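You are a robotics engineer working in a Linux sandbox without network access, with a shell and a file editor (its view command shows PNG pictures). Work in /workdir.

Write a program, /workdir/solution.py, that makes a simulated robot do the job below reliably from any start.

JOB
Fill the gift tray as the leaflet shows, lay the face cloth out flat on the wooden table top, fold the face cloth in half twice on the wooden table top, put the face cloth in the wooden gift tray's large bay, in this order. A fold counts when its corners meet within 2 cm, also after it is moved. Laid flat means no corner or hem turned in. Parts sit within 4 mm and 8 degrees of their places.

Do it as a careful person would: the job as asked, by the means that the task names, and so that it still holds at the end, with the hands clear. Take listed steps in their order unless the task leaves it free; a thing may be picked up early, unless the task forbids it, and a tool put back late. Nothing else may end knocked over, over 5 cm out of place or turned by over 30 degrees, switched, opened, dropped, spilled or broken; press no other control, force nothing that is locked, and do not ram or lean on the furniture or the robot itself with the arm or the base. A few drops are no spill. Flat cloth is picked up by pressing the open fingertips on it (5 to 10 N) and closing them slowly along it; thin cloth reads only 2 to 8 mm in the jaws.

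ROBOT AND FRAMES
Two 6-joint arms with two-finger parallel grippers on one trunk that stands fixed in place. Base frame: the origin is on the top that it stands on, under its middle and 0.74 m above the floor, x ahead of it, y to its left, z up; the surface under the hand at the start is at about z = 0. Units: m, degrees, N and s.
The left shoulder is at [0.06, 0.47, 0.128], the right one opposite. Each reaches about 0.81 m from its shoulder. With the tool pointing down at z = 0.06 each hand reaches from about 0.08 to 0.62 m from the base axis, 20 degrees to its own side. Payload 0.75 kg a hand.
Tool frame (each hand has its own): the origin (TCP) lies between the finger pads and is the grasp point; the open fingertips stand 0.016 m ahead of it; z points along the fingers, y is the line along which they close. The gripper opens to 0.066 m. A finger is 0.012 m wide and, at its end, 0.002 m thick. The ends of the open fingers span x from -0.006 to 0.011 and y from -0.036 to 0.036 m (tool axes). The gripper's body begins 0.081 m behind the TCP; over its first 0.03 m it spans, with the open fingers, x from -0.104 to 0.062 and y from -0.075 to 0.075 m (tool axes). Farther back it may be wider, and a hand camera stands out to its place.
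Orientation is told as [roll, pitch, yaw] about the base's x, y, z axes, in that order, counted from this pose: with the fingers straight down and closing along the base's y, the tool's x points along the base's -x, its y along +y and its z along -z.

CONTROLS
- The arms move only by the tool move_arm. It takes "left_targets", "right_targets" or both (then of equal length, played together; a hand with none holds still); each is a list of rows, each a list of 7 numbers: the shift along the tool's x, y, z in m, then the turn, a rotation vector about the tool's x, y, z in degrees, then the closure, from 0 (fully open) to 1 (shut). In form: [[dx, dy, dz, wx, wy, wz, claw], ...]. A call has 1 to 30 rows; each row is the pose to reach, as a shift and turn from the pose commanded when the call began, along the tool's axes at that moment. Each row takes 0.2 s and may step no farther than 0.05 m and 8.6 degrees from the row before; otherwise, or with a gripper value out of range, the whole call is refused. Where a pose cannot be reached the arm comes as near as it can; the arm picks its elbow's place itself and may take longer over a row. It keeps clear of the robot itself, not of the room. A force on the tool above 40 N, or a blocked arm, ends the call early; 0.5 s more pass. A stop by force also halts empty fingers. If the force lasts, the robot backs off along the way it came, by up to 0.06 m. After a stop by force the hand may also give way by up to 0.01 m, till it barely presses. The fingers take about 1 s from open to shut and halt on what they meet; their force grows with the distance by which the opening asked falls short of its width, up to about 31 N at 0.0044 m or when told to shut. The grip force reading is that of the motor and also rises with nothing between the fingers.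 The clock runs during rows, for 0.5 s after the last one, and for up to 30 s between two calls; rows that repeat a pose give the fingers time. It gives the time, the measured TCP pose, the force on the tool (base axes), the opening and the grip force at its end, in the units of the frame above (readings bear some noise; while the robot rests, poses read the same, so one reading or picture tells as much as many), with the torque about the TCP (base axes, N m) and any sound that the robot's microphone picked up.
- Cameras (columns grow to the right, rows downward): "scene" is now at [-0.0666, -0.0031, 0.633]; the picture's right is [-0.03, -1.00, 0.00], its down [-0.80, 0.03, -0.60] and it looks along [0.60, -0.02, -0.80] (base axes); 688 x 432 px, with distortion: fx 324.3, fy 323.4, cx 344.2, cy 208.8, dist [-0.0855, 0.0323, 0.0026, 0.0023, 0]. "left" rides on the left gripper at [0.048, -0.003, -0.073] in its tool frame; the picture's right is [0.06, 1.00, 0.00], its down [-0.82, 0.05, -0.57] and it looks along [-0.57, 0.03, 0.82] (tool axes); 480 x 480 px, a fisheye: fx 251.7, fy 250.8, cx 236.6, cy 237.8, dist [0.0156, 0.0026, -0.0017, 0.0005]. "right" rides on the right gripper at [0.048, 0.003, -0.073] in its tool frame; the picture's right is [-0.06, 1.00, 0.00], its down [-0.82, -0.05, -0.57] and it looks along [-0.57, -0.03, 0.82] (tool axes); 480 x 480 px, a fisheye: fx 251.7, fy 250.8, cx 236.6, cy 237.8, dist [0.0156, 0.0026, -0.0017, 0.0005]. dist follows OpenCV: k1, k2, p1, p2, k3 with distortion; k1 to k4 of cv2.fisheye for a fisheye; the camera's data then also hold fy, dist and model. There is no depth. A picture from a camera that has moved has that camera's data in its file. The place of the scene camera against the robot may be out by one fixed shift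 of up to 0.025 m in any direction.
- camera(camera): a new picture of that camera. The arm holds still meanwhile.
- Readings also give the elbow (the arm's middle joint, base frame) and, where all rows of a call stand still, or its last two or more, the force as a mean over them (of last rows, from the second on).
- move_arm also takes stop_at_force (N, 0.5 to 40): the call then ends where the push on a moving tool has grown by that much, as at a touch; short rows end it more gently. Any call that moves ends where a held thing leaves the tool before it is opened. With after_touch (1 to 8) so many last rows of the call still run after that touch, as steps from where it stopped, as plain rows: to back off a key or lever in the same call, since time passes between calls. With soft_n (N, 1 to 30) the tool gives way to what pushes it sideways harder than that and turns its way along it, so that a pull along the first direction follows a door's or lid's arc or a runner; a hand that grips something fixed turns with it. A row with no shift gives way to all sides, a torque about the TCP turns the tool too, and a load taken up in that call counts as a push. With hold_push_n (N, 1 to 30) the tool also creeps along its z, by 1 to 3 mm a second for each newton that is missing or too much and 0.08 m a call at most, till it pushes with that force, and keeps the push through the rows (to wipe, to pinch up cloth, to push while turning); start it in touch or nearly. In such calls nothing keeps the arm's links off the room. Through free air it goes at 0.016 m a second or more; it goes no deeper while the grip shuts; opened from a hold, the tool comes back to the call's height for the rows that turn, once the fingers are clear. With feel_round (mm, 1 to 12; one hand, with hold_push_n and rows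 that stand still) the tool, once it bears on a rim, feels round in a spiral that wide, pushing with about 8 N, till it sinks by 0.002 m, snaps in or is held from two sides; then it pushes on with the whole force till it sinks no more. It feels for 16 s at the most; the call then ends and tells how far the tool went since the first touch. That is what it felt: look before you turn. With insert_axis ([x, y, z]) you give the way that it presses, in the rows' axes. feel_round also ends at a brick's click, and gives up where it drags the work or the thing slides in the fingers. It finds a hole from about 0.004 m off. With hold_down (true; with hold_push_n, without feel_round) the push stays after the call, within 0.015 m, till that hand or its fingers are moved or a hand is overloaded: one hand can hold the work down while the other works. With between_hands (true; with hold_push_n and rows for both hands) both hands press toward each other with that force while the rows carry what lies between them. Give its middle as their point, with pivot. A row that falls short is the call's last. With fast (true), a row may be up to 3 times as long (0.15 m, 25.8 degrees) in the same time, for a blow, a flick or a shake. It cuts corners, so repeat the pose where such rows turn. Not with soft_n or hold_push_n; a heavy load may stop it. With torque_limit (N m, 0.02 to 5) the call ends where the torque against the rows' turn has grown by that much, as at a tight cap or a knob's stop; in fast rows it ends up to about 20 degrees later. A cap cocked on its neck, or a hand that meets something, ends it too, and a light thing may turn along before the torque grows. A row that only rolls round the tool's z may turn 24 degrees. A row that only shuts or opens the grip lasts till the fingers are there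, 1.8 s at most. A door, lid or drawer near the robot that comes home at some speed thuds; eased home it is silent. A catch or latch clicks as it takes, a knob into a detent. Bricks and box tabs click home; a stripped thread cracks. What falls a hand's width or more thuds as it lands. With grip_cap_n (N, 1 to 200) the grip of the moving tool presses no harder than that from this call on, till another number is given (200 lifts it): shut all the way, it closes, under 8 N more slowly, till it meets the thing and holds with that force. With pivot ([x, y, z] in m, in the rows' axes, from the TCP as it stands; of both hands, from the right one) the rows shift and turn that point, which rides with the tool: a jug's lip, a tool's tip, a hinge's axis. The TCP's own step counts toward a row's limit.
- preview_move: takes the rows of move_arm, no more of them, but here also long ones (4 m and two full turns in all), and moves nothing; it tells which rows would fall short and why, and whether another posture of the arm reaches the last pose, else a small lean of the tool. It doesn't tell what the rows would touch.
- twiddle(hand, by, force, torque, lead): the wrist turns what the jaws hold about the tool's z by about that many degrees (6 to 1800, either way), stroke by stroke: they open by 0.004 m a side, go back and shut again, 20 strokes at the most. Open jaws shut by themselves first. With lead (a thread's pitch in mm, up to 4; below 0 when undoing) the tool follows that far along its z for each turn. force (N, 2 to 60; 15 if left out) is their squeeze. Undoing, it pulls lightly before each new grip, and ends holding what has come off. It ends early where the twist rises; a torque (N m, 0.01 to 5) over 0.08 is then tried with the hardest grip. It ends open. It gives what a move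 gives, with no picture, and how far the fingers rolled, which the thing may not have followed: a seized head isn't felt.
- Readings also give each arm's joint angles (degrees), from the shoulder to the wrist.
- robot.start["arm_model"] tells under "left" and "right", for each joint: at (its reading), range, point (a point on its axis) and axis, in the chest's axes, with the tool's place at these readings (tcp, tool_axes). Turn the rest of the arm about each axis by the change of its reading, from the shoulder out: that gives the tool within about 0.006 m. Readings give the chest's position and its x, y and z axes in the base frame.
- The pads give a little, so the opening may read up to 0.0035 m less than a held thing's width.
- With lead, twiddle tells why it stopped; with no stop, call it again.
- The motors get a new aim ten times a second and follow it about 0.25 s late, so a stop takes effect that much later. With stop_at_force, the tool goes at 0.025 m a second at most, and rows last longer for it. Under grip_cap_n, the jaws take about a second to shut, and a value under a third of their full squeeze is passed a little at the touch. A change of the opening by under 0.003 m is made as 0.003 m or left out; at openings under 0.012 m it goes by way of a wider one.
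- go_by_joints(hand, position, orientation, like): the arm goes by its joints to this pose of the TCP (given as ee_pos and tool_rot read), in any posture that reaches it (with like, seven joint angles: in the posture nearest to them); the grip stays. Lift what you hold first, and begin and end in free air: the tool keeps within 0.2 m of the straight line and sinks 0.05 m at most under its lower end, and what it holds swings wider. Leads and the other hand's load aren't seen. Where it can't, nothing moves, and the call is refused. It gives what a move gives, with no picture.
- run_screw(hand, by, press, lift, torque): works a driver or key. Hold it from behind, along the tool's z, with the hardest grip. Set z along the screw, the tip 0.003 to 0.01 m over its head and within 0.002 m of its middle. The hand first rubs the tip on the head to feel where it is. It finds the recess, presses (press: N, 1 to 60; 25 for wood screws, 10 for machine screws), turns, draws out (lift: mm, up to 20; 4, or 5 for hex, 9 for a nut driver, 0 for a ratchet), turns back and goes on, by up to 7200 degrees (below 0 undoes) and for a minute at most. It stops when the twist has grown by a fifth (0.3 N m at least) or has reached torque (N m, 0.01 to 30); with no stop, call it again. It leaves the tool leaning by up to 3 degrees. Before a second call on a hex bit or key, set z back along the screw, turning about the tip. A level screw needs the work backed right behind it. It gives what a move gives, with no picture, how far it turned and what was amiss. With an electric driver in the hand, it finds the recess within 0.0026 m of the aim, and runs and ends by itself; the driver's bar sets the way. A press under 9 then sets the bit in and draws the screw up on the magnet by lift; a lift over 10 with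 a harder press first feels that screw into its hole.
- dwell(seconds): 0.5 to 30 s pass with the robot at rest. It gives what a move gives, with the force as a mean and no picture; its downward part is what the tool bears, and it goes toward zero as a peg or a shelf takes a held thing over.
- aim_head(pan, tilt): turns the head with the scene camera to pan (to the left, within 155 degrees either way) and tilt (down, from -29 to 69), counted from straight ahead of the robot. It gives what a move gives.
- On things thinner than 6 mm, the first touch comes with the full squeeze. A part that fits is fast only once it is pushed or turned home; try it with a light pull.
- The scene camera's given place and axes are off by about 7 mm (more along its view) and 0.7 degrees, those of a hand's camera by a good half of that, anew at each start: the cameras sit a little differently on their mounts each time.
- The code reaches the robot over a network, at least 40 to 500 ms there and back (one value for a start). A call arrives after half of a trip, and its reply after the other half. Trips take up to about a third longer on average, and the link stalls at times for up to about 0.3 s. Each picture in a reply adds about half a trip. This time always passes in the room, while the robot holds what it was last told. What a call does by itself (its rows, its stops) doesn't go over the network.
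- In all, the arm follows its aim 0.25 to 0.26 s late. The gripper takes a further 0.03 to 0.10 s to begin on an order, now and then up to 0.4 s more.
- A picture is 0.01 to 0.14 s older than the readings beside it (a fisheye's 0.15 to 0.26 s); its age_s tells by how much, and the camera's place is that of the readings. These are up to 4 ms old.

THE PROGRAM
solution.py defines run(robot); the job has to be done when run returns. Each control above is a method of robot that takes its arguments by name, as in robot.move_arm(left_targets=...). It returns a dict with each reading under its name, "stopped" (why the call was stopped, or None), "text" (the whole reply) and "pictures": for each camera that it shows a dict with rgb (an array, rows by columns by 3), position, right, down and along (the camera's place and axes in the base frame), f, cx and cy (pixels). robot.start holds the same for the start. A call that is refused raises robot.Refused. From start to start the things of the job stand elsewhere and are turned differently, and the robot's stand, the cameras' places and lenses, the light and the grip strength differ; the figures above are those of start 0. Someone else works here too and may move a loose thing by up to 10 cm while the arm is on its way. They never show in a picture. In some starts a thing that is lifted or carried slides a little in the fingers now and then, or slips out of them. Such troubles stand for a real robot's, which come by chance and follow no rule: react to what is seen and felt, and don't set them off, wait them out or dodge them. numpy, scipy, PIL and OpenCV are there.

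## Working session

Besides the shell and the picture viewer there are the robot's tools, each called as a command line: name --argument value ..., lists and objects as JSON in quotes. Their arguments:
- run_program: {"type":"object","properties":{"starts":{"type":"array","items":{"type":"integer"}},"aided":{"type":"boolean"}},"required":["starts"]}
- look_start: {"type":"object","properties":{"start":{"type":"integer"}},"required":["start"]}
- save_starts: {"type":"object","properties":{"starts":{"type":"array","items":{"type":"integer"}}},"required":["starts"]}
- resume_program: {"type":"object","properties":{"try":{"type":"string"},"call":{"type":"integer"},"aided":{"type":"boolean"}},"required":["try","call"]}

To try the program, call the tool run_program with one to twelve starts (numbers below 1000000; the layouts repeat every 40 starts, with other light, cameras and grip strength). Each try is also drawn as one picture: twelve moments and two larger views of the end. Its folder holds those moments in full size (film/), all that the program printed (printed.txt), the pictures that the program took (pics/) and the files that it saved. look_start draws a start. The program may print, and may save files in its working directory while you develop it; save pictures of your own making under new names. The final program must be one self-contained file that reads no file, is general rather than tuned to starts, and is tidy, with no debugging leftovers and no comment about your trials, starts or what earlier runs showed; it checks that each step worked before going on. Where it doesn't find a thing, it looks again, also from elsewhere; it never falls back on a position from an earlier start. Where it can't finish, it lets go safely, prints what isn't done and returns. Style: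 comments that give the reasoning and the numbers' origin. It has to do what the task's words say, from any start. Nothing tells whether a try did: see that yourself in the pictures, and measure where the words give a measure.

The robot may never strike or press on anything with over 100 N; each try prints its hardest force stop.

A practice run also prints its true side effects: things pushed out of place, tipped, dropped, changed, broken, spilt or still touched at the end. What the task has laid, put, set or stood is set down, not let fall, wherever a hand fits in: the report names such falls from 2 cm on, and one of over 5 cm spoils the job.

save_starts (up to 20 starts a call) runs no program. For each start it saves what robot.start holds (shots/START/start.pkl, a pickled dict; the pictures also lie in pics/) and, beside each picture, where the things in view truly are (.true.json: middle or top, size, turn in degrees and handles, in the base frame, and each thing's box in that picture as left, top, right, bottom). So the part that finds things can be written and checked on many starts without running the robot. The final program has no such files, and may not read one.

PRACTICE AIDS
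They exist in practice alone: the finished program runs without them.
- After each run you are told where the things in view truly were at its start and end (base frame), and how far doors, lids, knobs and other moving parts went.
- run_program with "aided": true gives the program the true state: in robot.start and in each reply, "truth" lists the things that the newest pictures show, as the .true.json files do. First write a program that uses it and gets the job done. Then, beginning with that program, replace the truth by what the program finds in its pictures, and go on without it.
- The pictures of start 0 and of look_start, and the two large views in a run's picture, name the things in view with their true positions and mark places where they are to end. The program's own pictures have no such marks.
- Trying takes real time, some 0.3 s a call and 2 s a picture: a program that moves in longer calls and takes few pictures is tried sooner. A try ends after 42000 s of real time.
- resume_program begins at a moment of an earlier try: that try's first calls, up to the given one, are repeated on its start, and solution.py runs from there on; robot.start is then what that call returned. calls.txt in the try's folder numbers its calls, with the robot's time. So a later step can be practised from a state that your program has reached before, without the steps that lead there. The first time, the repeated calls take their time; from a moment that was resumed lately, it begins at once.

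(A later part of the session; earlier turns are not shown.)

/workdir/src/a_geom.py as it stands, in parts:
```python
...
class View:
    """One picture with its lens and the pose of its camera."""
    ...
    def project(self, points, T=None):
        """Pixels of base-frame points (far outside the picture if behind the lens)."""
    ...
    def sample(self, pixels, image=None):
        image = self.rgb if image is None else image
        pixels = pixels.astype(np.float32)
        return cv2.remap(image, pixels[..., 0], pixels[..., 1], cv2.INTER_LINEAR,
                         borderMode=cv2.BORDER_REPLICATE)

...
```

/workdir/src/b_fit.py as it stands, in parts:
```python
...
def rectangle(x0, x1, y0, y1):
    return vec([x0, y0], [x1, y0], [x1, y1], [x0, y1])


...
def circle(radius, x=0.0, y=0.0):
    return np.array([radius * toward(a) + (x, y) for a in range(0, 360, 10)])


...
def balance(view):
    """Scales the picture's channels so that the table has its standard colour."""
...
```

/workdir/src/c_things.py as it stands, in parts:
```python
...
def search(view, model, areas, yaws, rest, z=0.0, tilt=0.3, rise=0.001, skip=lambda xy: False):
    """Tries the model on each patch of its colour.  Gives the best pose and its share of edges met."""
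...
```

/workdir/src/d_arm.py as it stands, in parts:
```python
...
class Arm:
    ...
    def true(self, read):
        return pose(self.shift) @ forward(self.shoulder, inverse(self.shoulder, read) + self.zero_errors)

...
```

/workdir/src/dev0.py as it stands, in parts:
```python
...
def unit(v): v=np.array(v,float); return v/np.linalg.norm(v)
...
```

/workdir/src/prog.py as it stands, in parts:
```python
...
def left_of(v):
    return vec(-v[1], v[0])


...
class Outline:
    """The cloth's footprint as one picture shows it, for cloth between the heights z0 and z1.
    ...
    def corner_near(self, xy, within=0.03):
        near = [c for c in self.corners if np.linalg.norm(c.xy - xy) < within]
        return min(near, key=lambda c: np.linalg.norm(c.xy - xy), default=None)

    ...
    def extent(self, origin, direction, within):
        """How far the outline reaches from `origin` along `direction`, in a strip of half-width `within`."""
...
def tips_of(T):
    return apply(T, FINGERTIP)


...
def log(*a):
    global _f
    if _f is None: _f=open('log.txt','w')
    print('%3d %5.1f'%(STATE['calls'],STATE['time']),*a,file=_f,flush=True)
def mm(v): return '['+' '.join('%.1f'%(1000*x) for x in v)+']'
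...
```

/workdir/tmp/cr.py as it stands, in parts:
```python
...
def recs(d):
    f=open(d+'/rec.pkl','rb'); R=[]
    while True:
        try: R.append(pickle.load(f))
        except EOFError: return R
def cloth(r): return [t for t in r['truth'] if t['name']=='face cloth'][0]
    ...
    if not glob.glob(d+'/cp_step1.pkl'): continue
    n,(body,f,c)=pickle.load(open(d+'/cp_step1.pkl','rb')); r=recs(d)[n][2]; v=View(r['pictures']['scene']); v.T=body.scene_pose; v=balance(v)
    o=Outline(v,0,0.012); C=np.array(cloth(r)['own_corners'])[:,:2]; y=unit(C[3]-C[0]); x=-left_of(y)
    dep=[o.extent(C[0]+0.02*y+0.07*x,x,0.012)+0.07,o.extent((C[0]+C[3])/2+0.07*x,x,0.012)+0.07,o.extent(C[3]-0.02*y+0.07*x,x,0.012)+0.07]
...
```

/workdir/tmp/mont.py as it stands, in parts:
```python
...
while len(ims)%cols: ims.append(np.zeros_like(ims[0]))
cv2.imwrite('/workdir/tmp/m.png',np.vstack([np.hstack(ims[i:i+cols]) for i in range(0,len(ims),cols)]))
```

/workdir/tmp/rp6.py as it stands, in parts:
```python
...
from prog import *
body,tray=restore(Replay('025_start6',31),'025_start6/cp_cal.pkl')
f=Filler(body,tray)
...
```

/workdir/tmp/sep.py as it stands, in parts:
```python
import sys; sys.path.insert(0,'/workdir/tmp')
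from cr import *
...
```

```bash
cd /workdir && cat > tmp/roll.py <<'E'
import sys; sys.path.insert(0,'/workdir/tmp')
from cr import *
import os
D={}
if os.path.exists('tmp/step2.pkl'): D=pickle.load(open('tmp/step2.pkl','rb'))
for d in sorted(glob.glob('/workdir/runs/0[3-9]*/cp_step2.pkl')):
    d=d[:-13]
    if d in D or not os.path.exists(d+'/rec.pkl'): continue
    try:
        n,(body,f,c)=pickle.load(open(d+'/cp_step2.pkl','rb')); r=recs(d)[n][2]; v=View(r['pictures']['scene']); v.T=body.scene_pose; v=balance(v)
        D[d]=(v,np.array(cloth(r)['own_corners']))
    except Exception as e: print(d,e)
pickle.dump(D,open('tmp/step2.pkl','wb'))
ims=[]
for d,(v,C) in D.items():
    c=Outline(v,0,0.024).rectangle(0.147,0.15,0.04)
    if c is None: print(d,'no rect'); continue
    u,w=np.meshgrid(np.linspace(0.2,0.8,90),np.linspace(0.1,0.7,90))
    P=c[0]+u[...,None]*(c[1]-c[0])+w[...,None]*(c[3]-c[0])
    L=np.log(v.sample(v.project(np.dstack([P,np.full(u.shape,0.024)]))).sum(-1))
    g=np.abs(cv2.GaussianBlur(L,(0,0),1.5,sigmaY=4)[:,6:]-cv2.GaussianBlur(L,(0,0),1.5,sigmaY=4)[:,:-6])
    s=np.median(g.max(1)); e=(C[0]-C[3])*1000
    im=cv2.resize(np.clip(128+400*(L-L.mean()),0,255).astype(np.uint8)[::-1],(150,150)); im=cv2.cvtColor(im,cv2.COLOR_GRAY2BGR)
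    cv2.putText(im,'%s %.2f'%(d.split('/')[-1].replace('_start','/'),s),(2,12),0,.4,(0,255,255),1); cv2.putText(im,'%.0f %.0f'%(e[1],e[2]),(2,140),0,.4,(0,0,255),1); ims.append((s,im))
ims=[i for _,i in sorted(ims,key=lambda t:t[0])]
while len(ims)%9: ims.append(ims[0]*0)
cv2.imwrite('tmp/m.png',np.vstack([np.hstack(ims[i:i+9]) for i in range(0,len(ims),9)]))
E
python3 tmp/roll.py
```

```text
(no output)
```

View /workdir/tmp/m.png

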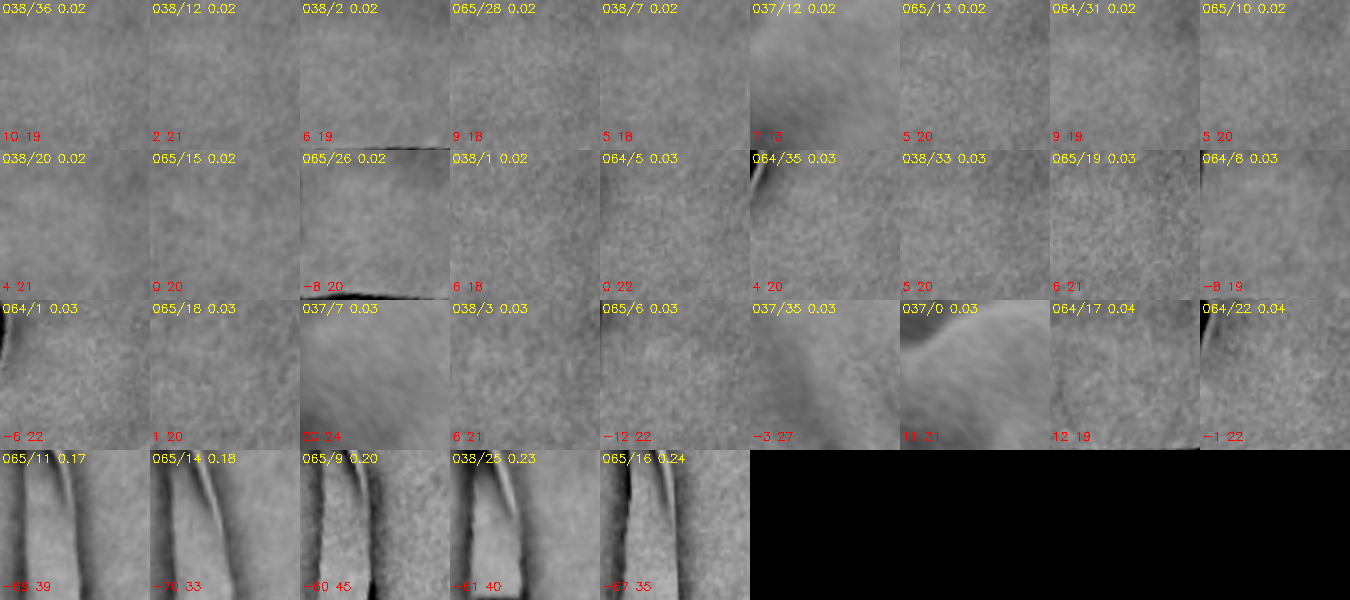

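```bash
cd /workdir && cat > tmp/pairs.py <<'E'
import sys,re,glob,numpy as np,ast
def rel(l):
    m=re.search(r'REL (\w+) (\[\[.*?\]\]) \[(.*?)\]',l); c3=np.array([float(x) for x in m[3].split()]); return np.vstack([np.array(ast.literal_eval(m[2]))+c3,c3])
f=lambda v:'('+','.join('%3.0f'%x for x in v)+')'
A={'step2':[],'end':[]}
for run in sys.argv[1:]:
  for d in sorted(glob.glob('/workdir/runs/%s*/log.txt'%run)):
    R={l.split(' REL ')[1].split()[0]:rel(l) for l in open(d) if ' REL ' in l}
    if 'end' in R and 'step2' in R and all(np.abs((R[k]-R[k][3])[:,:2]).max()<35 for k in A):
        for k in A: A[k].append(R[k])
for k,v in A.items():
    v=np.array(v); print(k,len(v))
    for i,j in ((0,3),(1,3),(2,3),(1,0),(2,0),(1,2)):
        d=v[:,i]-v[:,j]; n=np.linalg.norm(d[:,:2],axis=1); print('  c%d-c%d'%(i,j),f(d.mean(0)),'+-',f(d.std(0)),'xy',np.sort(n)[::-1][:5].round().astype(int),'3d',np.sort(np.linalg.norm(d,axis=1))[[0,len(n)//2,-1]].round().astype(int))
E
python3 tmp/pairs.py 065
```

```text
step2 8
  c0-c3 (  5,  1, 20) +- (  5,  7,  1) xy [20 12 10  9  8] 3d [20 22 28]
  c1-c3 (  4, 13, 11) +- (  4,  3,  2) xy [18 17 15 14 14] 3d [16 19 21]
  c2-c3 (  0,  7,  6) +- (  2,  2,  1) xy [10  9  9  8  6] 3d [ 6 10 12]
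  c1-c0 ( -1, 12, -9) +- (  6,  4,  1) xy [23 21 13 12 10] 3d [12 15 25]
  c2-c0 ( -5,  6,-14) +- (  6,  6,  1) xy [24 16 10  8  5] 3d [14 16 26]
  c1-c2 (  4,  6,  5) +- (  3,  2,  2) xy [10 10 10  9  8] 3d [ 5 10 12]
end 8
  c0-c3 (  5,  1, 21) +- (  7,  5,  1) xy [19 13 11  6  6] 3d [20 23 28]
  c1-c3 (  5, 12, 13) +- (  4,  4,  1) xy [16 15 15 15 13] 3d [17 19 20]
  c2-c3 (  6, 10,  7) +- (  2,  3,  1) xy [18 14 13 12 11] 3d [10 13 19]
  c1-c0 (  0, 11, -8) +- (  6,  2,  1) xy [18 13 13 12 11] 3d [12 15 19]
  c2-c0 (  1,  9,-14) +- (  7,  3,  1) xy [18 14 13 10  9] 3d [15 19 22]
  c1-c2 ( -1,  2,  6) +- (  4,  2,  1) xy [6 5 5 5 4] 3d [7 8 9]
```

```bash
cd /workdir && for s in 26 6; do sed -n '/CHECKPOINT step0/,/CHECKPOINT step1/p' runs/065_start$s/log.txt | grep -v "^.\{9\}    l \|see left\|corner left\|landed left\|pinched left" | tail -27 | cut -c1-190; echo; done
```

```text
 99 162.4 corner right [452.3 -195.0] from guess [0.4 -4.1] 83 0.9
100 164.7    r 2 aim [436.7 -170.9 36.0] err [-0.1 1.0 -3.4](-0.4 -0.1 0.0) w 0.0403 
101 165.7    r 1 aim [436.7 -170.9 36.0] err [0.2 -0.9 -3.4](-0.2 0.4 0.2) w 0.0403 
102 166.9    r 1 aim [436.7 -170.9 36.0] err [0.2 -2.4 -3.7](-0.6 0.4 0.1) w 0.0403 
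103 168.0    r 1 aim [436.7 -170.9 36.0] err [-0.4 -0.5 -1.2](0.2 0.1 -0.3) w 0.0403 
105 170.3    r 3 aim [436.7 -170.9 20.0] err [-0.1 -0.0 4.2](0.4 -0.6 -0.1) w 0.0403 
106 172.2 landed right [1.4 1.1 3.4] [0.3, 1.3, 12.5]
107 175.9 pinched right w 0.0056 [436.4 -171.1 3.0] 10.5
109 178.1    r rejoin aim [435.9 -168.3 31.0] err [-1.4 -1.4 -1.8](-0.3 0.1 -0.3) w 0.0053 
110 180.9    r 10 aim [264.8 -172.5 96.0] err [-0.9 -1.1 2.4](0.5 -0.3 0.3) w 0.0053 
113 182.3   see right area 0.0085 c0[-6.3 2.2] | true [[179, -221, 3], [280, -199, 85], [269, 88, 83], [157, 78, 3]] 0.53
113 182.3 corner right [172.7 -218.8] from guess [13.4 -9.2] 81 0.7
114 185.1    r 5 aim [202.7 -181.5 28.0] err [-0.1 2.1 3.7](1.1 -0.7 0.1) w 0.0053 
115 186.1    r 1 aim [202.7 -181.5 28.0] err [-1.3 1.6 -1.0](0.4 0.2 -0.2) w 0.0053 
116 187.1    r 1 aim [202.7 -181.5 28.0] err [-1.3 1.4 -0.8](0.2 0.2 -0.1) w 0.0053 
117 188.1    r 1 aim [202.7 -181.5 28.0] err [-1.9 0.4 0.2](-0.0 0.2 0.2) w 0.0053 
117 188.1 fold1 held [-25.4 31.2] end err [-1.1 -0.1 -0.4]
117 188.1 fold1 held [23.0 33.0] end err [-2.0 0.4 0.2]
121 189.3 REL laid1 [[18, -301, 0], [61, -282, 12], [38, 10, 11]] [156.0 76.0 3.0] max 312 top 0.025 0.48
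122 192.7    r 6 aim [182.3 -182.3 28.0] err [3.1 -4.7 -1.3](-1.3 -0.0 -0.4) w 0.0462 
123 194.1    r 3 aim [182.3 -182.3 88.0] err [0.3 -7.3 -3.0](-1.2 0.5 -0.4) w 0.0462 
124 198.3    r 17 aim [330.0 -520.0 260.0] err [-1.0 1.5 0.9](-0.2 0.7 0.0) w 0.0462 
126 200.6    r rejoin aim [330.0 -520.0 260.0] err [-0.3 -1.4 3.2](0.1 -0.1 -0.6) w 0.0462 
127 200.6   see over area 0.0432 c0[131.7 12.2] c2[139.3 11.6] c2[-3.6 1.4] c1[-3.5 -9.5] | true [[172, -225, 3], [159, -213, 14], [157, 82, 17], [157, 76, 3]] 0.52
127 200.6   rectangle [299.5 146.2 298.0 143.5] stray [1.7 1.5 3.6 4.8] [152.5 81.5] 91
127 200.6 REL step1 [[15, -301, 0], [2, -289, 11], [0, 6, 14]] [157.0 76.0 3.0] max 307 top 0.025 0.52
127 200.6 CHECKPOINT step1

110 159.9 corner right [443.8 -205.9] from guess [-5.5 -7.0] 85 0.9
111 161.4    r 2 aim [429.7 -181.0 36.0] err [-2.1 -2.1 -4.4](-0.5 0.7 -0.1) w 0.0399 
112 162.3    r 1 aim [429.7 -181.0 36.0] err [-1.1 -1.6 -5.0](-0.3 0.4 0.1) w 0.0399 
113 163.1    r 1 aim [429.7 -181.0 36.0] err [-2.6 -0.5 -4.2](-0.4 0.5 -0.0) w 0.0399 
114 164.0    r 1 aim [429.7 -181.0 36.0] err [0.6 -0.6 -2.2](-0.2 0.3 -0.0) w 0.0399 
115 164.8    r 1 aim [429.7 -181.0 36.0] err [2.1 1.3 2.5](0.3 -0.4 -0.1) w 0.0399 
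116 166.1    r 3 aim [429.7 -181.0 20.0] err [-0.5 1.7 2.7](0.4 -0.5 -0.1) w 0.0399 
117 167.7 landed right [0.8 3.2 3.7] [-0.8, -2.4, 11.0]
118 176.7 pinched right w 0.0056 [429.4 -177.0 3.4] 9.5
120 179.0    r rejoin aim [429.1 -174.3 31.5] err [-0.3 -0.4 -0.3](-0.0 -0.1 -0.1) w 0.0043 
121 181.7    r 10 aim [261.1 -168.3 96.0] err [-1.4 0.8 5.7](0.6 -0.6 0.2) w 0.0043 
124 182.8   see right area 0.0099 c0[0.1 -1.0] | true [[165, -213, 3], [260, -187, 98], [262, 95, 83], [154, 86, 3]] 0.57
124 182.8 corner right [165.1 -214.0] from guess [8.6 -11.2] 80 1.2
125 185.0    r 5 aim [197.3 -176.5 28.0] err [-2.1 2.7 6.5](1.3 -0.5 -0.2) w 0.0043 
126 185.8    r 1 aim [197.3 -176.5 28.0] err [-2.8 0.5 -1.9](0.1 -0.0 0.5) w 0.0042 
127 186.7    r 1 aim [197.3 -176.5 28.0] err [-0.1 0.7 -0.6](-0.0 0.1 0.2) w 0.0042 
128 187.5 fold1 held [-24.4 33.2] end err [-1.5 -0.0 -1.1]
128 187.5 fold1 held [25.2 33.1] end err [-0.1 0.8 -0.5]
132 188.6 REL laid1 [[19, -296, 0], [44, -280, 22], [41, 8, 11]] [153.0 86.0 3.0] max 305 top 0.025 0.5
133 191.1    r 6 aim [176.4 -176.9 28.0] err [3.9 -0.9 -1.2](-0.4 0.2 -0.5) w 0.0463 
134 192.3    r 3 aim [176.4 -176.9 88.0] err [1.1 -3.0 -3.3](-0.8 0.5 -0.3) w 0.0461 
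135 196.2    r 16 aim [330.0 -520.0 260.0] err [0.3 -1.0 1.9](0.3 0.1 -0.2) w 0.0461 
137 197.9    r rejoin aim [330.0 -520.0 260.0] err [0.6 -0.6 2.4](-0.2 -0.0 -0.2) w 0.0461 
138 197.9   see over area 0.0420 c1[142.6 8.7] c2[147.0 10.5] c2[2.5 -1.0] c1[-2.8 -4.1] | true [[173, -207, 3], [181, -206, 17], [158, 91, 19], [153, 87, 3]] 0.52
138 197.9   rectangle [298.8 141.1 295.4 141.5] stray [3.1 1.6 2.9 2.7] [162.4 89.3] 93
138 197.9 REL step1 [[20, -294, 0], [28, -293, 14], [5, 4, 16]] [153.0 87.0 3.0] max 298 top 0.023 0.52
138 197.9 CHECKPOINT step1
```

```bash
cd /workdir && python3 tmp/pp.py 4 380 065_start26:99,113,120,127 065_start6:110,124,131,138
```

```text
(no output)
```

View /workdir/tmp/m.png

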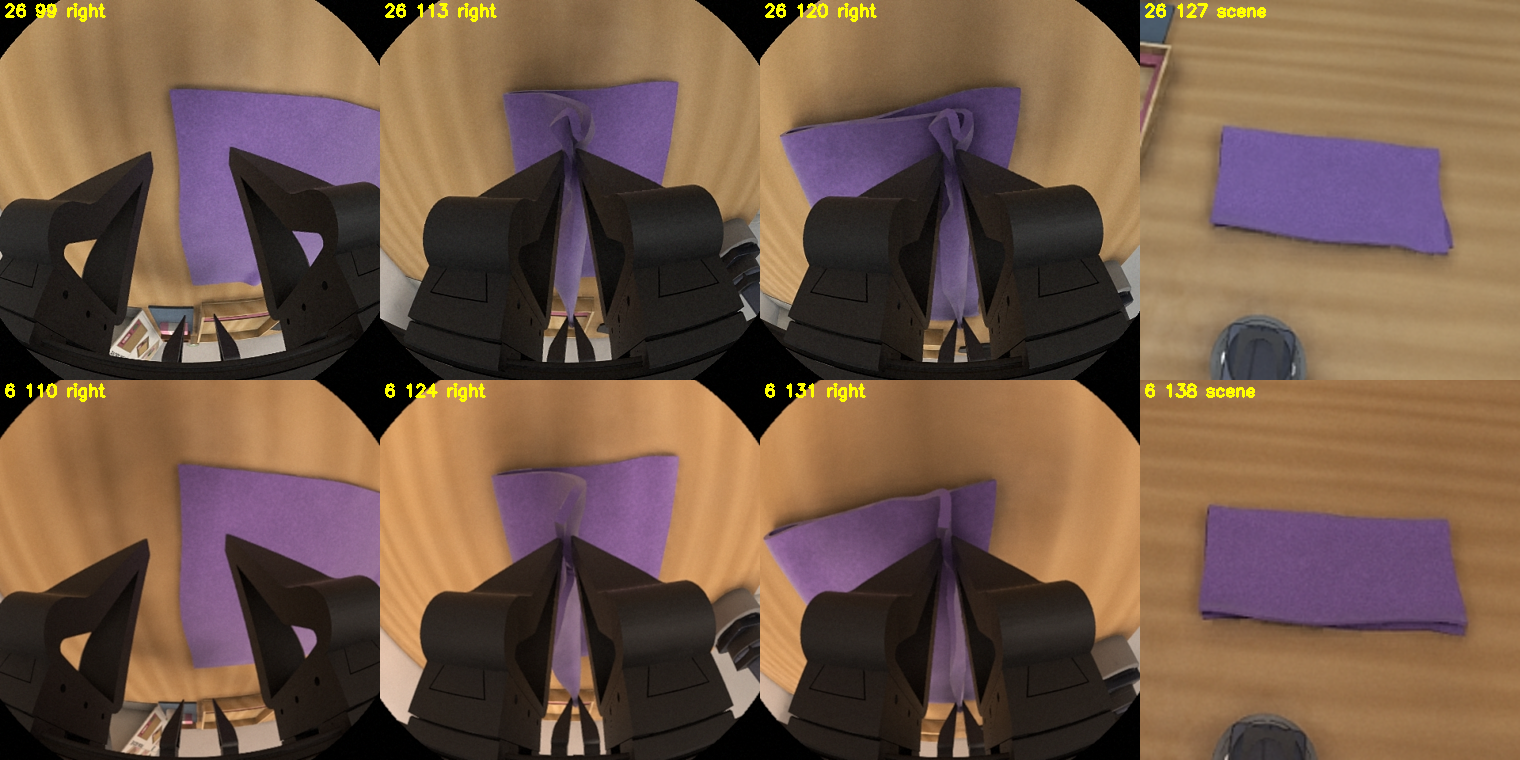

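```bash
cd /workdir && cat > tmp/cr2.py <<'E'
import sys; sys.path.insert(0,'/workdir/tmp')
from cr import *
import os
def handview(body,arm,r):
    view=View(r['pictures'][arm.side]); view.read=view.told@np.linalg.inv(arm.told_mount); view.tool=arm.true(view.read); view.T=view.tool@arm.mount; return balance(view)
def call(d,pat): return [int(l.split()[0]) for l in open(d+'/log.txt') if pat in l][-1]
if __name__=='__main__':
  D=pickle.load(open('tmp/laid.pkl','rb')) if os.path.exists('tmp/laid.pkl') else {}
  for d in sorted(glob.glob('/workdir/runs/%s_*'%sys.argv[1])):
    if d in D or not os.path.exists(d+'/cp_step2.pkl'): continue
    n,(body,f,c)=pickle.load(open(d+'/cp_step1.pkl','rb')); R=recs(d); i=call(d,'REL laid1'); j=call(d,'REL laid2'); k=[int(l.split()[0]) for l in open(d+'/log.txt') if 'REL step2' in l][0]; n=[int(l.split()[0]) for l in open(d+'/log.txt') if 'REL step1' in l and int(l.split()[0])>i][0]
    T=lambda i:np.array(cloth(R[i][2])['own_corners'])
    D[d]=dict(l=handview(body,body.left,R[i-2][2]),r=handview(body,body.right,R[i-1][2]),r2=handview(body,body.right,R[j-1][2]),laid1=T(i),step1=T(n),laid2=T(j),step2=T(k))
  pickle.dump(D,open('tmp/laid.pkl','wb'))
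  A={'l':[],'r':[]}
  for d,x in D.items():
    o=d[-11:]
    C=x['step1'][:,:2]; y=unit(C[3]-C[0]); ah=-left_of(y)
    for s,(b,t),sg in (('l',(3,2),1),('r',(0,1),-1)):
        N=x['laid1'][b,:2]; ol=Outline(x[s],0,0.006,N+0.07*ah,0.12); c=ol.corner_near(N)
        tips=tips_of(x[s].tool)[:2]
        try: Lb=Outline(x[s],0,0.012,N+0.07*ah,0.12).extent(c.xy-sg*0.025*y+0.07*ah,ah,0.01)+0.07
        except Exception as e: Lb=np.nan
        e=(C[t]-C[b])@ah; row=[e,Lb,(c.xy-N)@ah,(tips-c.xy)@ah,(C[b]-N)@ah]; A[s].append(row); o+=' | '+mm(row)
    print(o)
  for s,a in A.items():
    a=np.array(a)*1000; a=a[~np.isnan(a).any(1)]; print(s,np.corrcoef(a.T)[0].round(2),np.polyfit(a[:,1],a[:,0],1),np.std(a[:,0]),np.std(a[:,0]-2*a[:,1]),np.std(a[:,0]-a[:,1]))
E
python3 tmp/cr2.py 065
```

```text
Traceback (most recent call last):
  File "/workdir/tmp/cr2.py", line 24, in <module>
    e=(C[t]-C[b])@ah; row=[e,Lb,(c.xy-N)@ah,(tips-c.xy)@ah,(C[b]-N)@ah]; A[s].append(row); o+=' | '+mm(row)
                                 ^^^^
AttributeError: 'NoneType' object has no attribute 'xy'
```

```bash
cd /workdir && python3 - <<'E'
import re
s=open('tmp/cr2.py').read()
a=s.index("        N=x['laid1']"); b=s.index("    print(o)")
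s=s[:a]+'''        N=x['laid1'][b,:2]; ol=Outline(x[s],0,0.006,N+0.07*ah,0.12); tips=tips_of(x[s].tool)[:2]; O=N-sg*0.012*y+0.05*ah
        try: near=ol.extent(O,-ah,0.007); Lb=Outline(x[s],0,0.012,N+0.07*ah,0.12).extent(O-sg*0.015*y,ah,0.01)+near
        except Exception as e: Lb=near=np.nan
        e=(C[t]-C[b])@ah; row=[e,Lb,0.05-near,(tips-O)@ah+near,(C[b]-N)@ah]; A[s].append(row); o+=' | '+mm(row)
'''+s[b:]
open('tmp/cr2.py','w').write(s)
E
python3 tmp/cr2.py 065
```

```text
065_start10 | [3.2 77.7 10.8 31.0 -4.1] | [-0.6 85.1 24.0 15.6 -1.0]
065_start11 | [6.2 nan nan nan -3.0] | [0.3 112.1 31.5 -6.0 -1.0]
065_start13 | [3.0 nan nan nan -2.0] | [0.0 90.5 27.3 5.1 -3.0]
065_start14 | [5.7 nan nan nan -2.2] | [-3.1 109.7 34.5 -9.3 0.9]
065_start15 | [2.2 110.0 32.9 -5.7 -1.1] | [0.6 105.4 34.7 -5.2 0.1]
065_start16 | [5.3 148.0 -6.0 30.2 1.1] | [2.6 92.2 26.4 0.7 1.1]
065_start18 | [8.2 nan nan nan -3.1] | [-1.8 129.4 26.0 8.6 3.0]
065_start19 | [-0.1 101.1 3.4 26.5 2.0] | [-8.1 86.8 29.7 -3.2 -2.0]
065_start26 | [0.3 146.2 -4.1 27.7 1.0] | [-12.4 88.1 16.1 13.0 -2.0]
065_start28 | [2.0 146.3 5.8 27.5 2.1] | [-8.5 142.8 7.2 32.8 3.4]
/065_start6 | [5.3 80.2 6.0 31.8 0.1] | [8.0 114.8 34.5 -7.0 1.2]
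/065_start9 | [7.0 nan nan nan -1.0] | [3.0 146.2 4.7 32.8 0.0]
l [ 1.   -0.2  -0.05  0.2  -0.29] [-0.01346404  4.15230444] 1.9912913428308168 58.29160632955633 29.389182720177885
r [ 1.    0.17  0.34 -0.27  0.15] [ 0.04532014 -6.58545543] 5.421036219183252 40.73803636593246 20.435033534101418
```

```bash
cd /workdir && cat > tmp/cr3.py <<'E'
import sys; sys.path.insert(0,'/workdir/tmp')
from cr import *
D=pickle.load(open('tmp/laid.pkl','rb')); ims=[]
for d,x in list(D.items()):
    N=x['laid1'][0,:2]; v=x['r']; ol=Outline(v,0,0.006,N+(0.07,0),0.12)
    k=0.0006; X,Y=np.meshgrid(np.arange(-0.025,0.18,k),np.arange(-0.03,0.08,k)); P=np.dstack([N[0]+X,N[1]+Y,0*X+0.006])
    im=np.clip(v.sample(v.project(P)),0,255).astype(np.uint8)[:,:,::-1].copy(); pt=lambda p:(int((p[0]-N[0]+.025)/k),int((p[1]-N[1]+.03)/k))
    for p,c in zip(ol.points,ol.clear): cv2.circle(im,pt(p),0,(0,255,0) if c else (0,0,255),-1)
    cv2.circle(im,pt(N),2,(0,255,255),-1); cv2.circle(im,pt(x['step1'][1]),2,(255,255,0),-1); cv2.circle(im,pt(tips_of(v.tool)),2,(255,255,255),-1)
    cv2.putText(im,d[-2:],(2,12),0,.5,(0,0,0),1); ims.append(im)
cv2.imwrite('tmp/m.png',np.vstack([np.hstack(ims[i:i+4]) for i in range(0,12,4)]))
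E
python3 tmp/cr3.py
```

```text
(no output)
```

View /workdir/tmp/m.png

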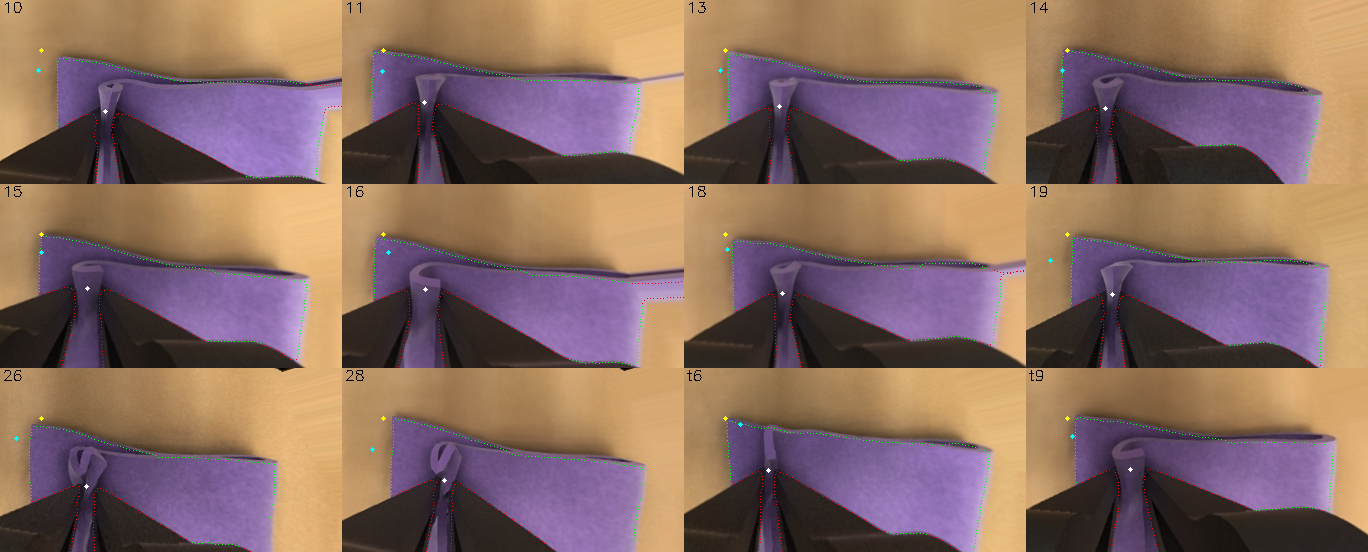

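```bash
cd /workdir && python3 - <<'E'
s=open('tmp/cr2.py').read()
a=s.index("        N=x['laid1']"); b=s.index("    print(o)")
s=s[:a]+'''        N=x['laid1'][b,:2]; ol=Outline(x[s],0,0.006,N+0.07*ah,0.12); tips=tips_of(x[s].tool)[:2]
        def end(ol,dr):
            t_=unit(np.roll(ol.points,-2,0)-np.roll(ol.points,2,0)); k=ol.clear&(t_@left_of(dr)>0.9)&(np.abs((ol.points-tips)@y)<0.035)
            return np.median(ol.points[k]@ah)
        near=end(ol,-ah); Lb=end(Outline(x[s],0,0.012,N+0.07*ah,0.12),ah)-near
        e=(C[t]-C[b])@ah; row=[e,Lb,near-N@ah,tips@ah-near,(C[b]-N)@ah]; A[s].append(row); o+=' | '+mm(row)
'''+s[b:]
open('tmp/cr2.py','w').write(s)
E
python3 tmp/cr2.py 065
```

```text
065_start10 | [3.2 144.6 11.2 30.6 -4.1] | [-0.6 148.0 10.6 29.0 -1.0]
065_start11 | [6.2 108.2 36.2 -6.4 -3.0] | [0.3 148.7 -5.9 31.4 -1.0]
065_start13 | [3.0 119.9 26.7 4.8 -2.0] | [0.0 149.3 1.6 30.8 -3.0]
065_start14 | [5.7 121.3 24.8 2.0 -2.2] | [-3.1 143.7 -1.8 27.0 0.9]
065_start15 | [2.2 110.7 32.9 -5.7 -1.1] | [0.6 150.5 0.1 29.4 0.1]
065_start16 | [5.3 148.1 -5.6 29.8 1.1] | [2.6 152.2 -4.3 31.4 1.1]
065_start18 | [8.2 105.0 43.8 -6.6 -3.1] | [-1.8 149.7 5.3 29.3 3.0]
065_start19 | [-0.1 144.5 2.8 27.2 2.0] | [-8.1 142.2 2.3 24.3 -2.0]
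065_start26 | [0.3 147.7 -4.4 28.1 1.0] | [-12.4 139.6 -5.7 34.9 -2.0]
065_start28 | [2.0 147.4 5.0 28.2 2.1] | [-8.5 141.7 7.3 32.8 3.4]
/065_start6 | [5.3 146.6 5.9 31.9 0.1] | [8.0 144.6 3.2 24.3 1.2]
/065_start9 | [7.0 106.5 44.8 -6.3 -1.0] | [3.0 146.0 4.6 32.8 0.0]
l [ 1.   -0.59  0.63 -0.54 -0.55] [-0.08357925 14.81898931] 2.523643744366356 37.30682911798688 19.479268851150902
r [ 1.    0.65  0.11 -0.31  0.15] [   0.92795164 -137.46569306] 5.421036219183252 5.794926538562282 4.115005951497606
```

```bash
cd /workdir && cat > tmp/s0.py <<'E'
import sys,re,glob,numpy as np,ast
def rel(l):
    m=re.search(r'REL (\w+) (\[\[.*?\]\]) \[(.*?)\]',l); c3=np.array([float(x) for x in m[3].split()]); return np.vstack([np.array(ast.literal_eval(m[2]))+c3,c3])
f=lambda v:'('+','.join('%3.0f'%x for x in v)+')'
for run in sys.argv[1:]:
  for d in sorted(glob.glob('/workdir/runs/%s*/log.txt'%run)):
    L=[l for l in open(d) if ' REL ' in l]; o=d.split('/')[-2].replace('_start','/').ljust(7)
    for tag in ('hung','step0'):
      for l in [l for l in L if tag in l][-1 if tag=='hung' else 0:]:
        C=rel(l); o+=' %s %s'%(tag,f(np.linalg.norm(C-np.roll(C,-1,0),axis=1)))
        if tag=='step0': o+=' top %s'%' '.join(l.split()[-2:])
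    for l in [l for l in L if 'step1' in l][:1]:
        C=rel(l); o+=' R'+f((C[1]-C[0])[:2])
    print(o)
E
python3 tmp/s0.py 064 065
```

```text
064/1   hung (249,289,247,270) step0 (287,302,296,286) top 0.015 0.99 R( -1, 12)
064/10  hung (249,290,246,270) step0 (286,302,298,286) top 0.013 1.0 step0 (286,302,298,286) top 0.013 1.0 step0 (286,302,298,286) top 0.013 1.0 step0 (286,302,298,286) top 0.013 1.0 step0 (286,302,298,286) top 0.013 1.0 step0 (286,302,298,286) top 0.013 1.0 step0 (286,302,298,286) top 0.013 1.0 step0 (286,302,298,286) top 0.013 1.0 step0 (286,302,298,286) top 0.013 1.0
064/17  hung (248,287,255,268) step0 (293,300,298,297) top 0.008 1.0 R(-13, 15)
064/22  hung (250,287,246,266) step0 (285,303,295,291) top 0.018 0.99 R( -2, 15)
064/31  hung (251,288,250,268) step0 (290,300,291,295) top 0.008 1.0 R( -2, 13)
064/35  hung (290,257,250,274) step0 (297,302,293,292) top 0.009 1.0 R( -2, 14)
064/5   hung (250,279,254,277) step0 (288,301,300,296) top 0.008 1.0 R(  9,  9)
064/8   hung (251,277,255,271) step0 (291,299,298,298) top 0.007 1.0 R(-10, 17)
065/10  hung (252,287,245,282) step0 (294,301,295,295) top 0.009 1.0 R( -1, 12)
065/11  hung (249,292,248,267) step0 (294,301,299,296) top 0.009 1.0 R(  0, 12)
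065/13  hung (244,268,255,250) step0 (295,303,297,295) top 0.011 1.0 R(  0, 11)
065/14  hung (266,297,246,263) step0 (296,298,293,291) top 0.007 1.0 step0 (296,292,290,294) top 0.007 1.0 R( -4, 13)
065/15  hung (288,299,270,286) step0 (300,302,299,294) top 0.01 1.0 R(  0, 10)
065/16  hung (285,299,261,279) step0 (299,301,296,292) top 0.01 1.0 R(  2, 10)
065/18  hung (247,281,249,276) step0 (295,302,300,294) top 0.009 1.0 R( -2, 11)
065/19  hung (247,295,246,268) step0 (293,301,299,296) top 0.009 1.0 R( -8, 14)
065/26  hung (285,293,259,276) step0 (296,302,298,294) top 0.007 1.0 step0 (298,297,286,298) top 0.016 0.99 R(-13, 12)
065/28  hung (298,277,250,280) step0 (298,300,296,291) top 0.008 1.0 step0 (300,296,285,297) top 0.012 0.97 R(-10, 15)
065/6   hung (255,267,243,252) step0 (294,302,298,294) top 0.01 1.0 R(  8,  1)
065/9   hung (251,295,255,275) step0 (294,301,299,297) top 0.009 1.0 R(  3, 11)
```

```bash
cd /workdir && cat > tmp/sh.py <<'E'
import sys; sys.path.insert(0,'/workdir/tmp')
from cr import *
# sh.py tags cols run... : rectified head pictures at REL tags
tags=sys.argv[1].split(','); cols=int(sys.argv[2]); ims=[]
for run in sys.argv[3:]:
    d='/workdir/runs/'+run; R=recs(d); body=pickle.load(open(d+'/cp_cal.pkl','rb'))[1][0]
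    for t in tags:
        n=[int(l.split()[0]) for l in open(d+'/log.txt') if 'REL '+t+' ' in l][-1]
        while not (R[n][0]=='camera' and R[n][1]['camera']=='scene'): n-=1
        r=R[n][2]; v=View(r['pictures']['scene']); v.T=body.scene_pose; v=balance(v); C=np.array(cloth(r)['own_corners'])
        k=0.001; m=(0.30,-0.06) if C[0,1]<0.2 else (0.31,0.44); N=185
        g=np.stack(np.meshgrid(np.arange(-N,N),np.arange(-N,N)),-1); P=np.dstack([m[0]-g[...,1]*k,m[1]-g[...,0]*k,np.full(g.shape[:2],0.006 if t=='step0' else 0.012)])
        im=np.clip(v.sample(v.project(P)),0,255).astype(np.uint8)[:,:,::-1].copy()
        for i,p in enumerate(C): cv2.circle(im,(int(round(N-(p[1]-m[1])/k)),int(round(N-(p[0]-m[0])/k))),2,[(0,255,0),(0,0,255),(255,255,0),(0,255,255)][i],-1)
        cv2.putText(im,run+' '+t,(4,14),0,.5,(0,0,0),1); ims.append(im)
while len(ims)%cols: ims.append(ims[0]*0)
cv2.imwrite('/workdir/tmp/m.png',np.vstack([np.hstack(ims[i:i+cols]) for i in range(0,len(ims),cols)]))
E
python3 tmp/sh.py step0,step1 4 065_start19 065_start26 064_start17 065_start13
```

```text
(no output)
```

View /workdir/tmp/m.png

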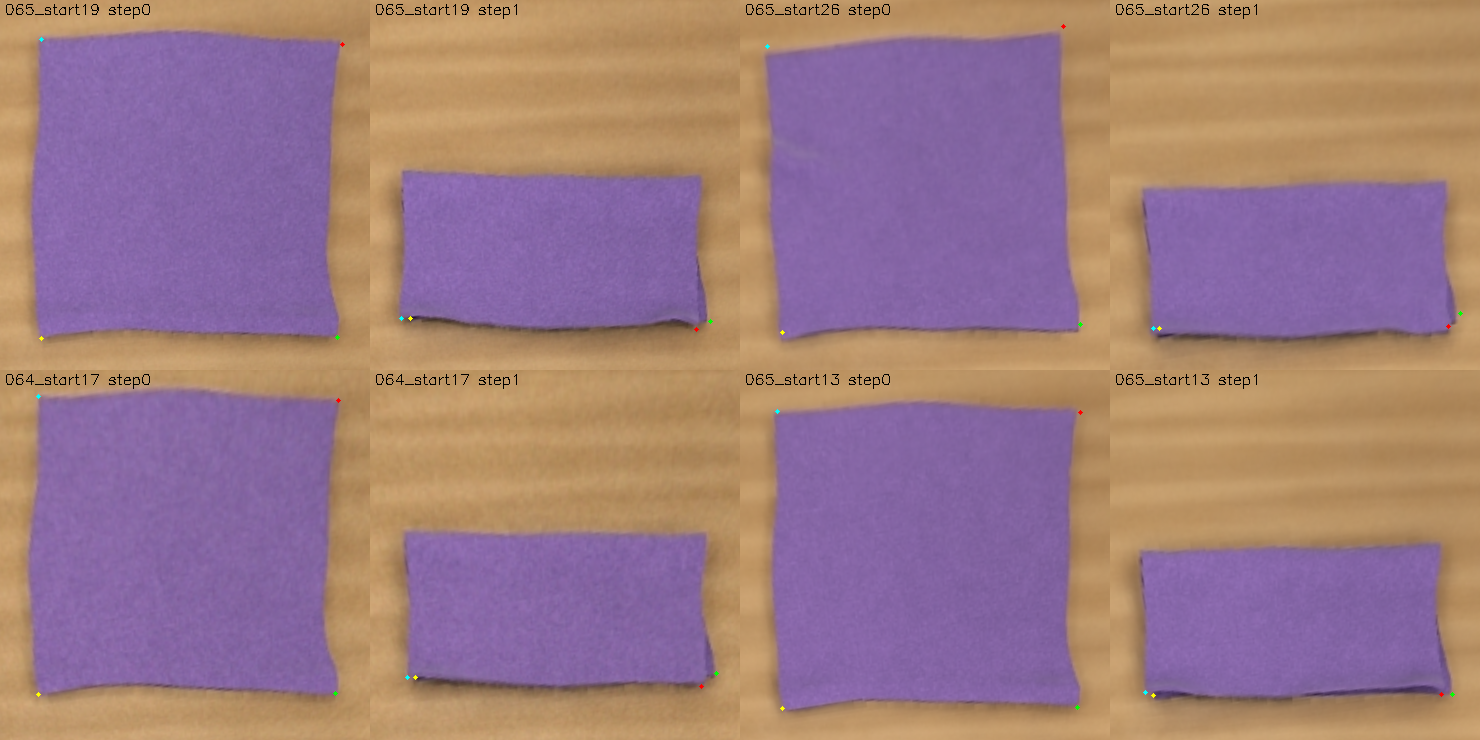

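```bash
cd /workdir && grep -E "REL (step2|hang|laid |stowed|end)" runs/065_start10/log.txt | cut -c1-30; python3 - <<'E'
import sys; sys.path.insert(0,'/workdir/tmp')
from cr import *
d='/workdir/runs/065_start10'; R=recs(d); ims=[]
for t in ('step2','hang','stowed','end'):
    n=[int(l.split()[0]) for l in open(d+'/log.txt') if 'REL '+t+' ' in l][-1]
    im=np.asarray(R[n][2]['pictures'][R[n][1]['camera']]['rgb'],np.uint8)[:,:,::-1]; c=np.zeros((432,688,3),np.uint8); im=cv2.resize(im,None,fx=432/im.shape[0],fy=432/im.shape[0]); c[:,:im.shape[1]]=im; ims.append(c)
cv2.imwrite('tmp/m.png',np.vstack([np.hstack(ims[:2]),np.hstack(ims[2:])]))
E
```

```text
133 182.4 REL step2 [[3, 5, 20
147 207.1 REL hang [[-48, 15, 
149 211.7 REL laid [[0, 4, 24]
153 216.4 REL stowed [[-1, 4, 
156 221.2 REL end [[-1, 4, 22]
```

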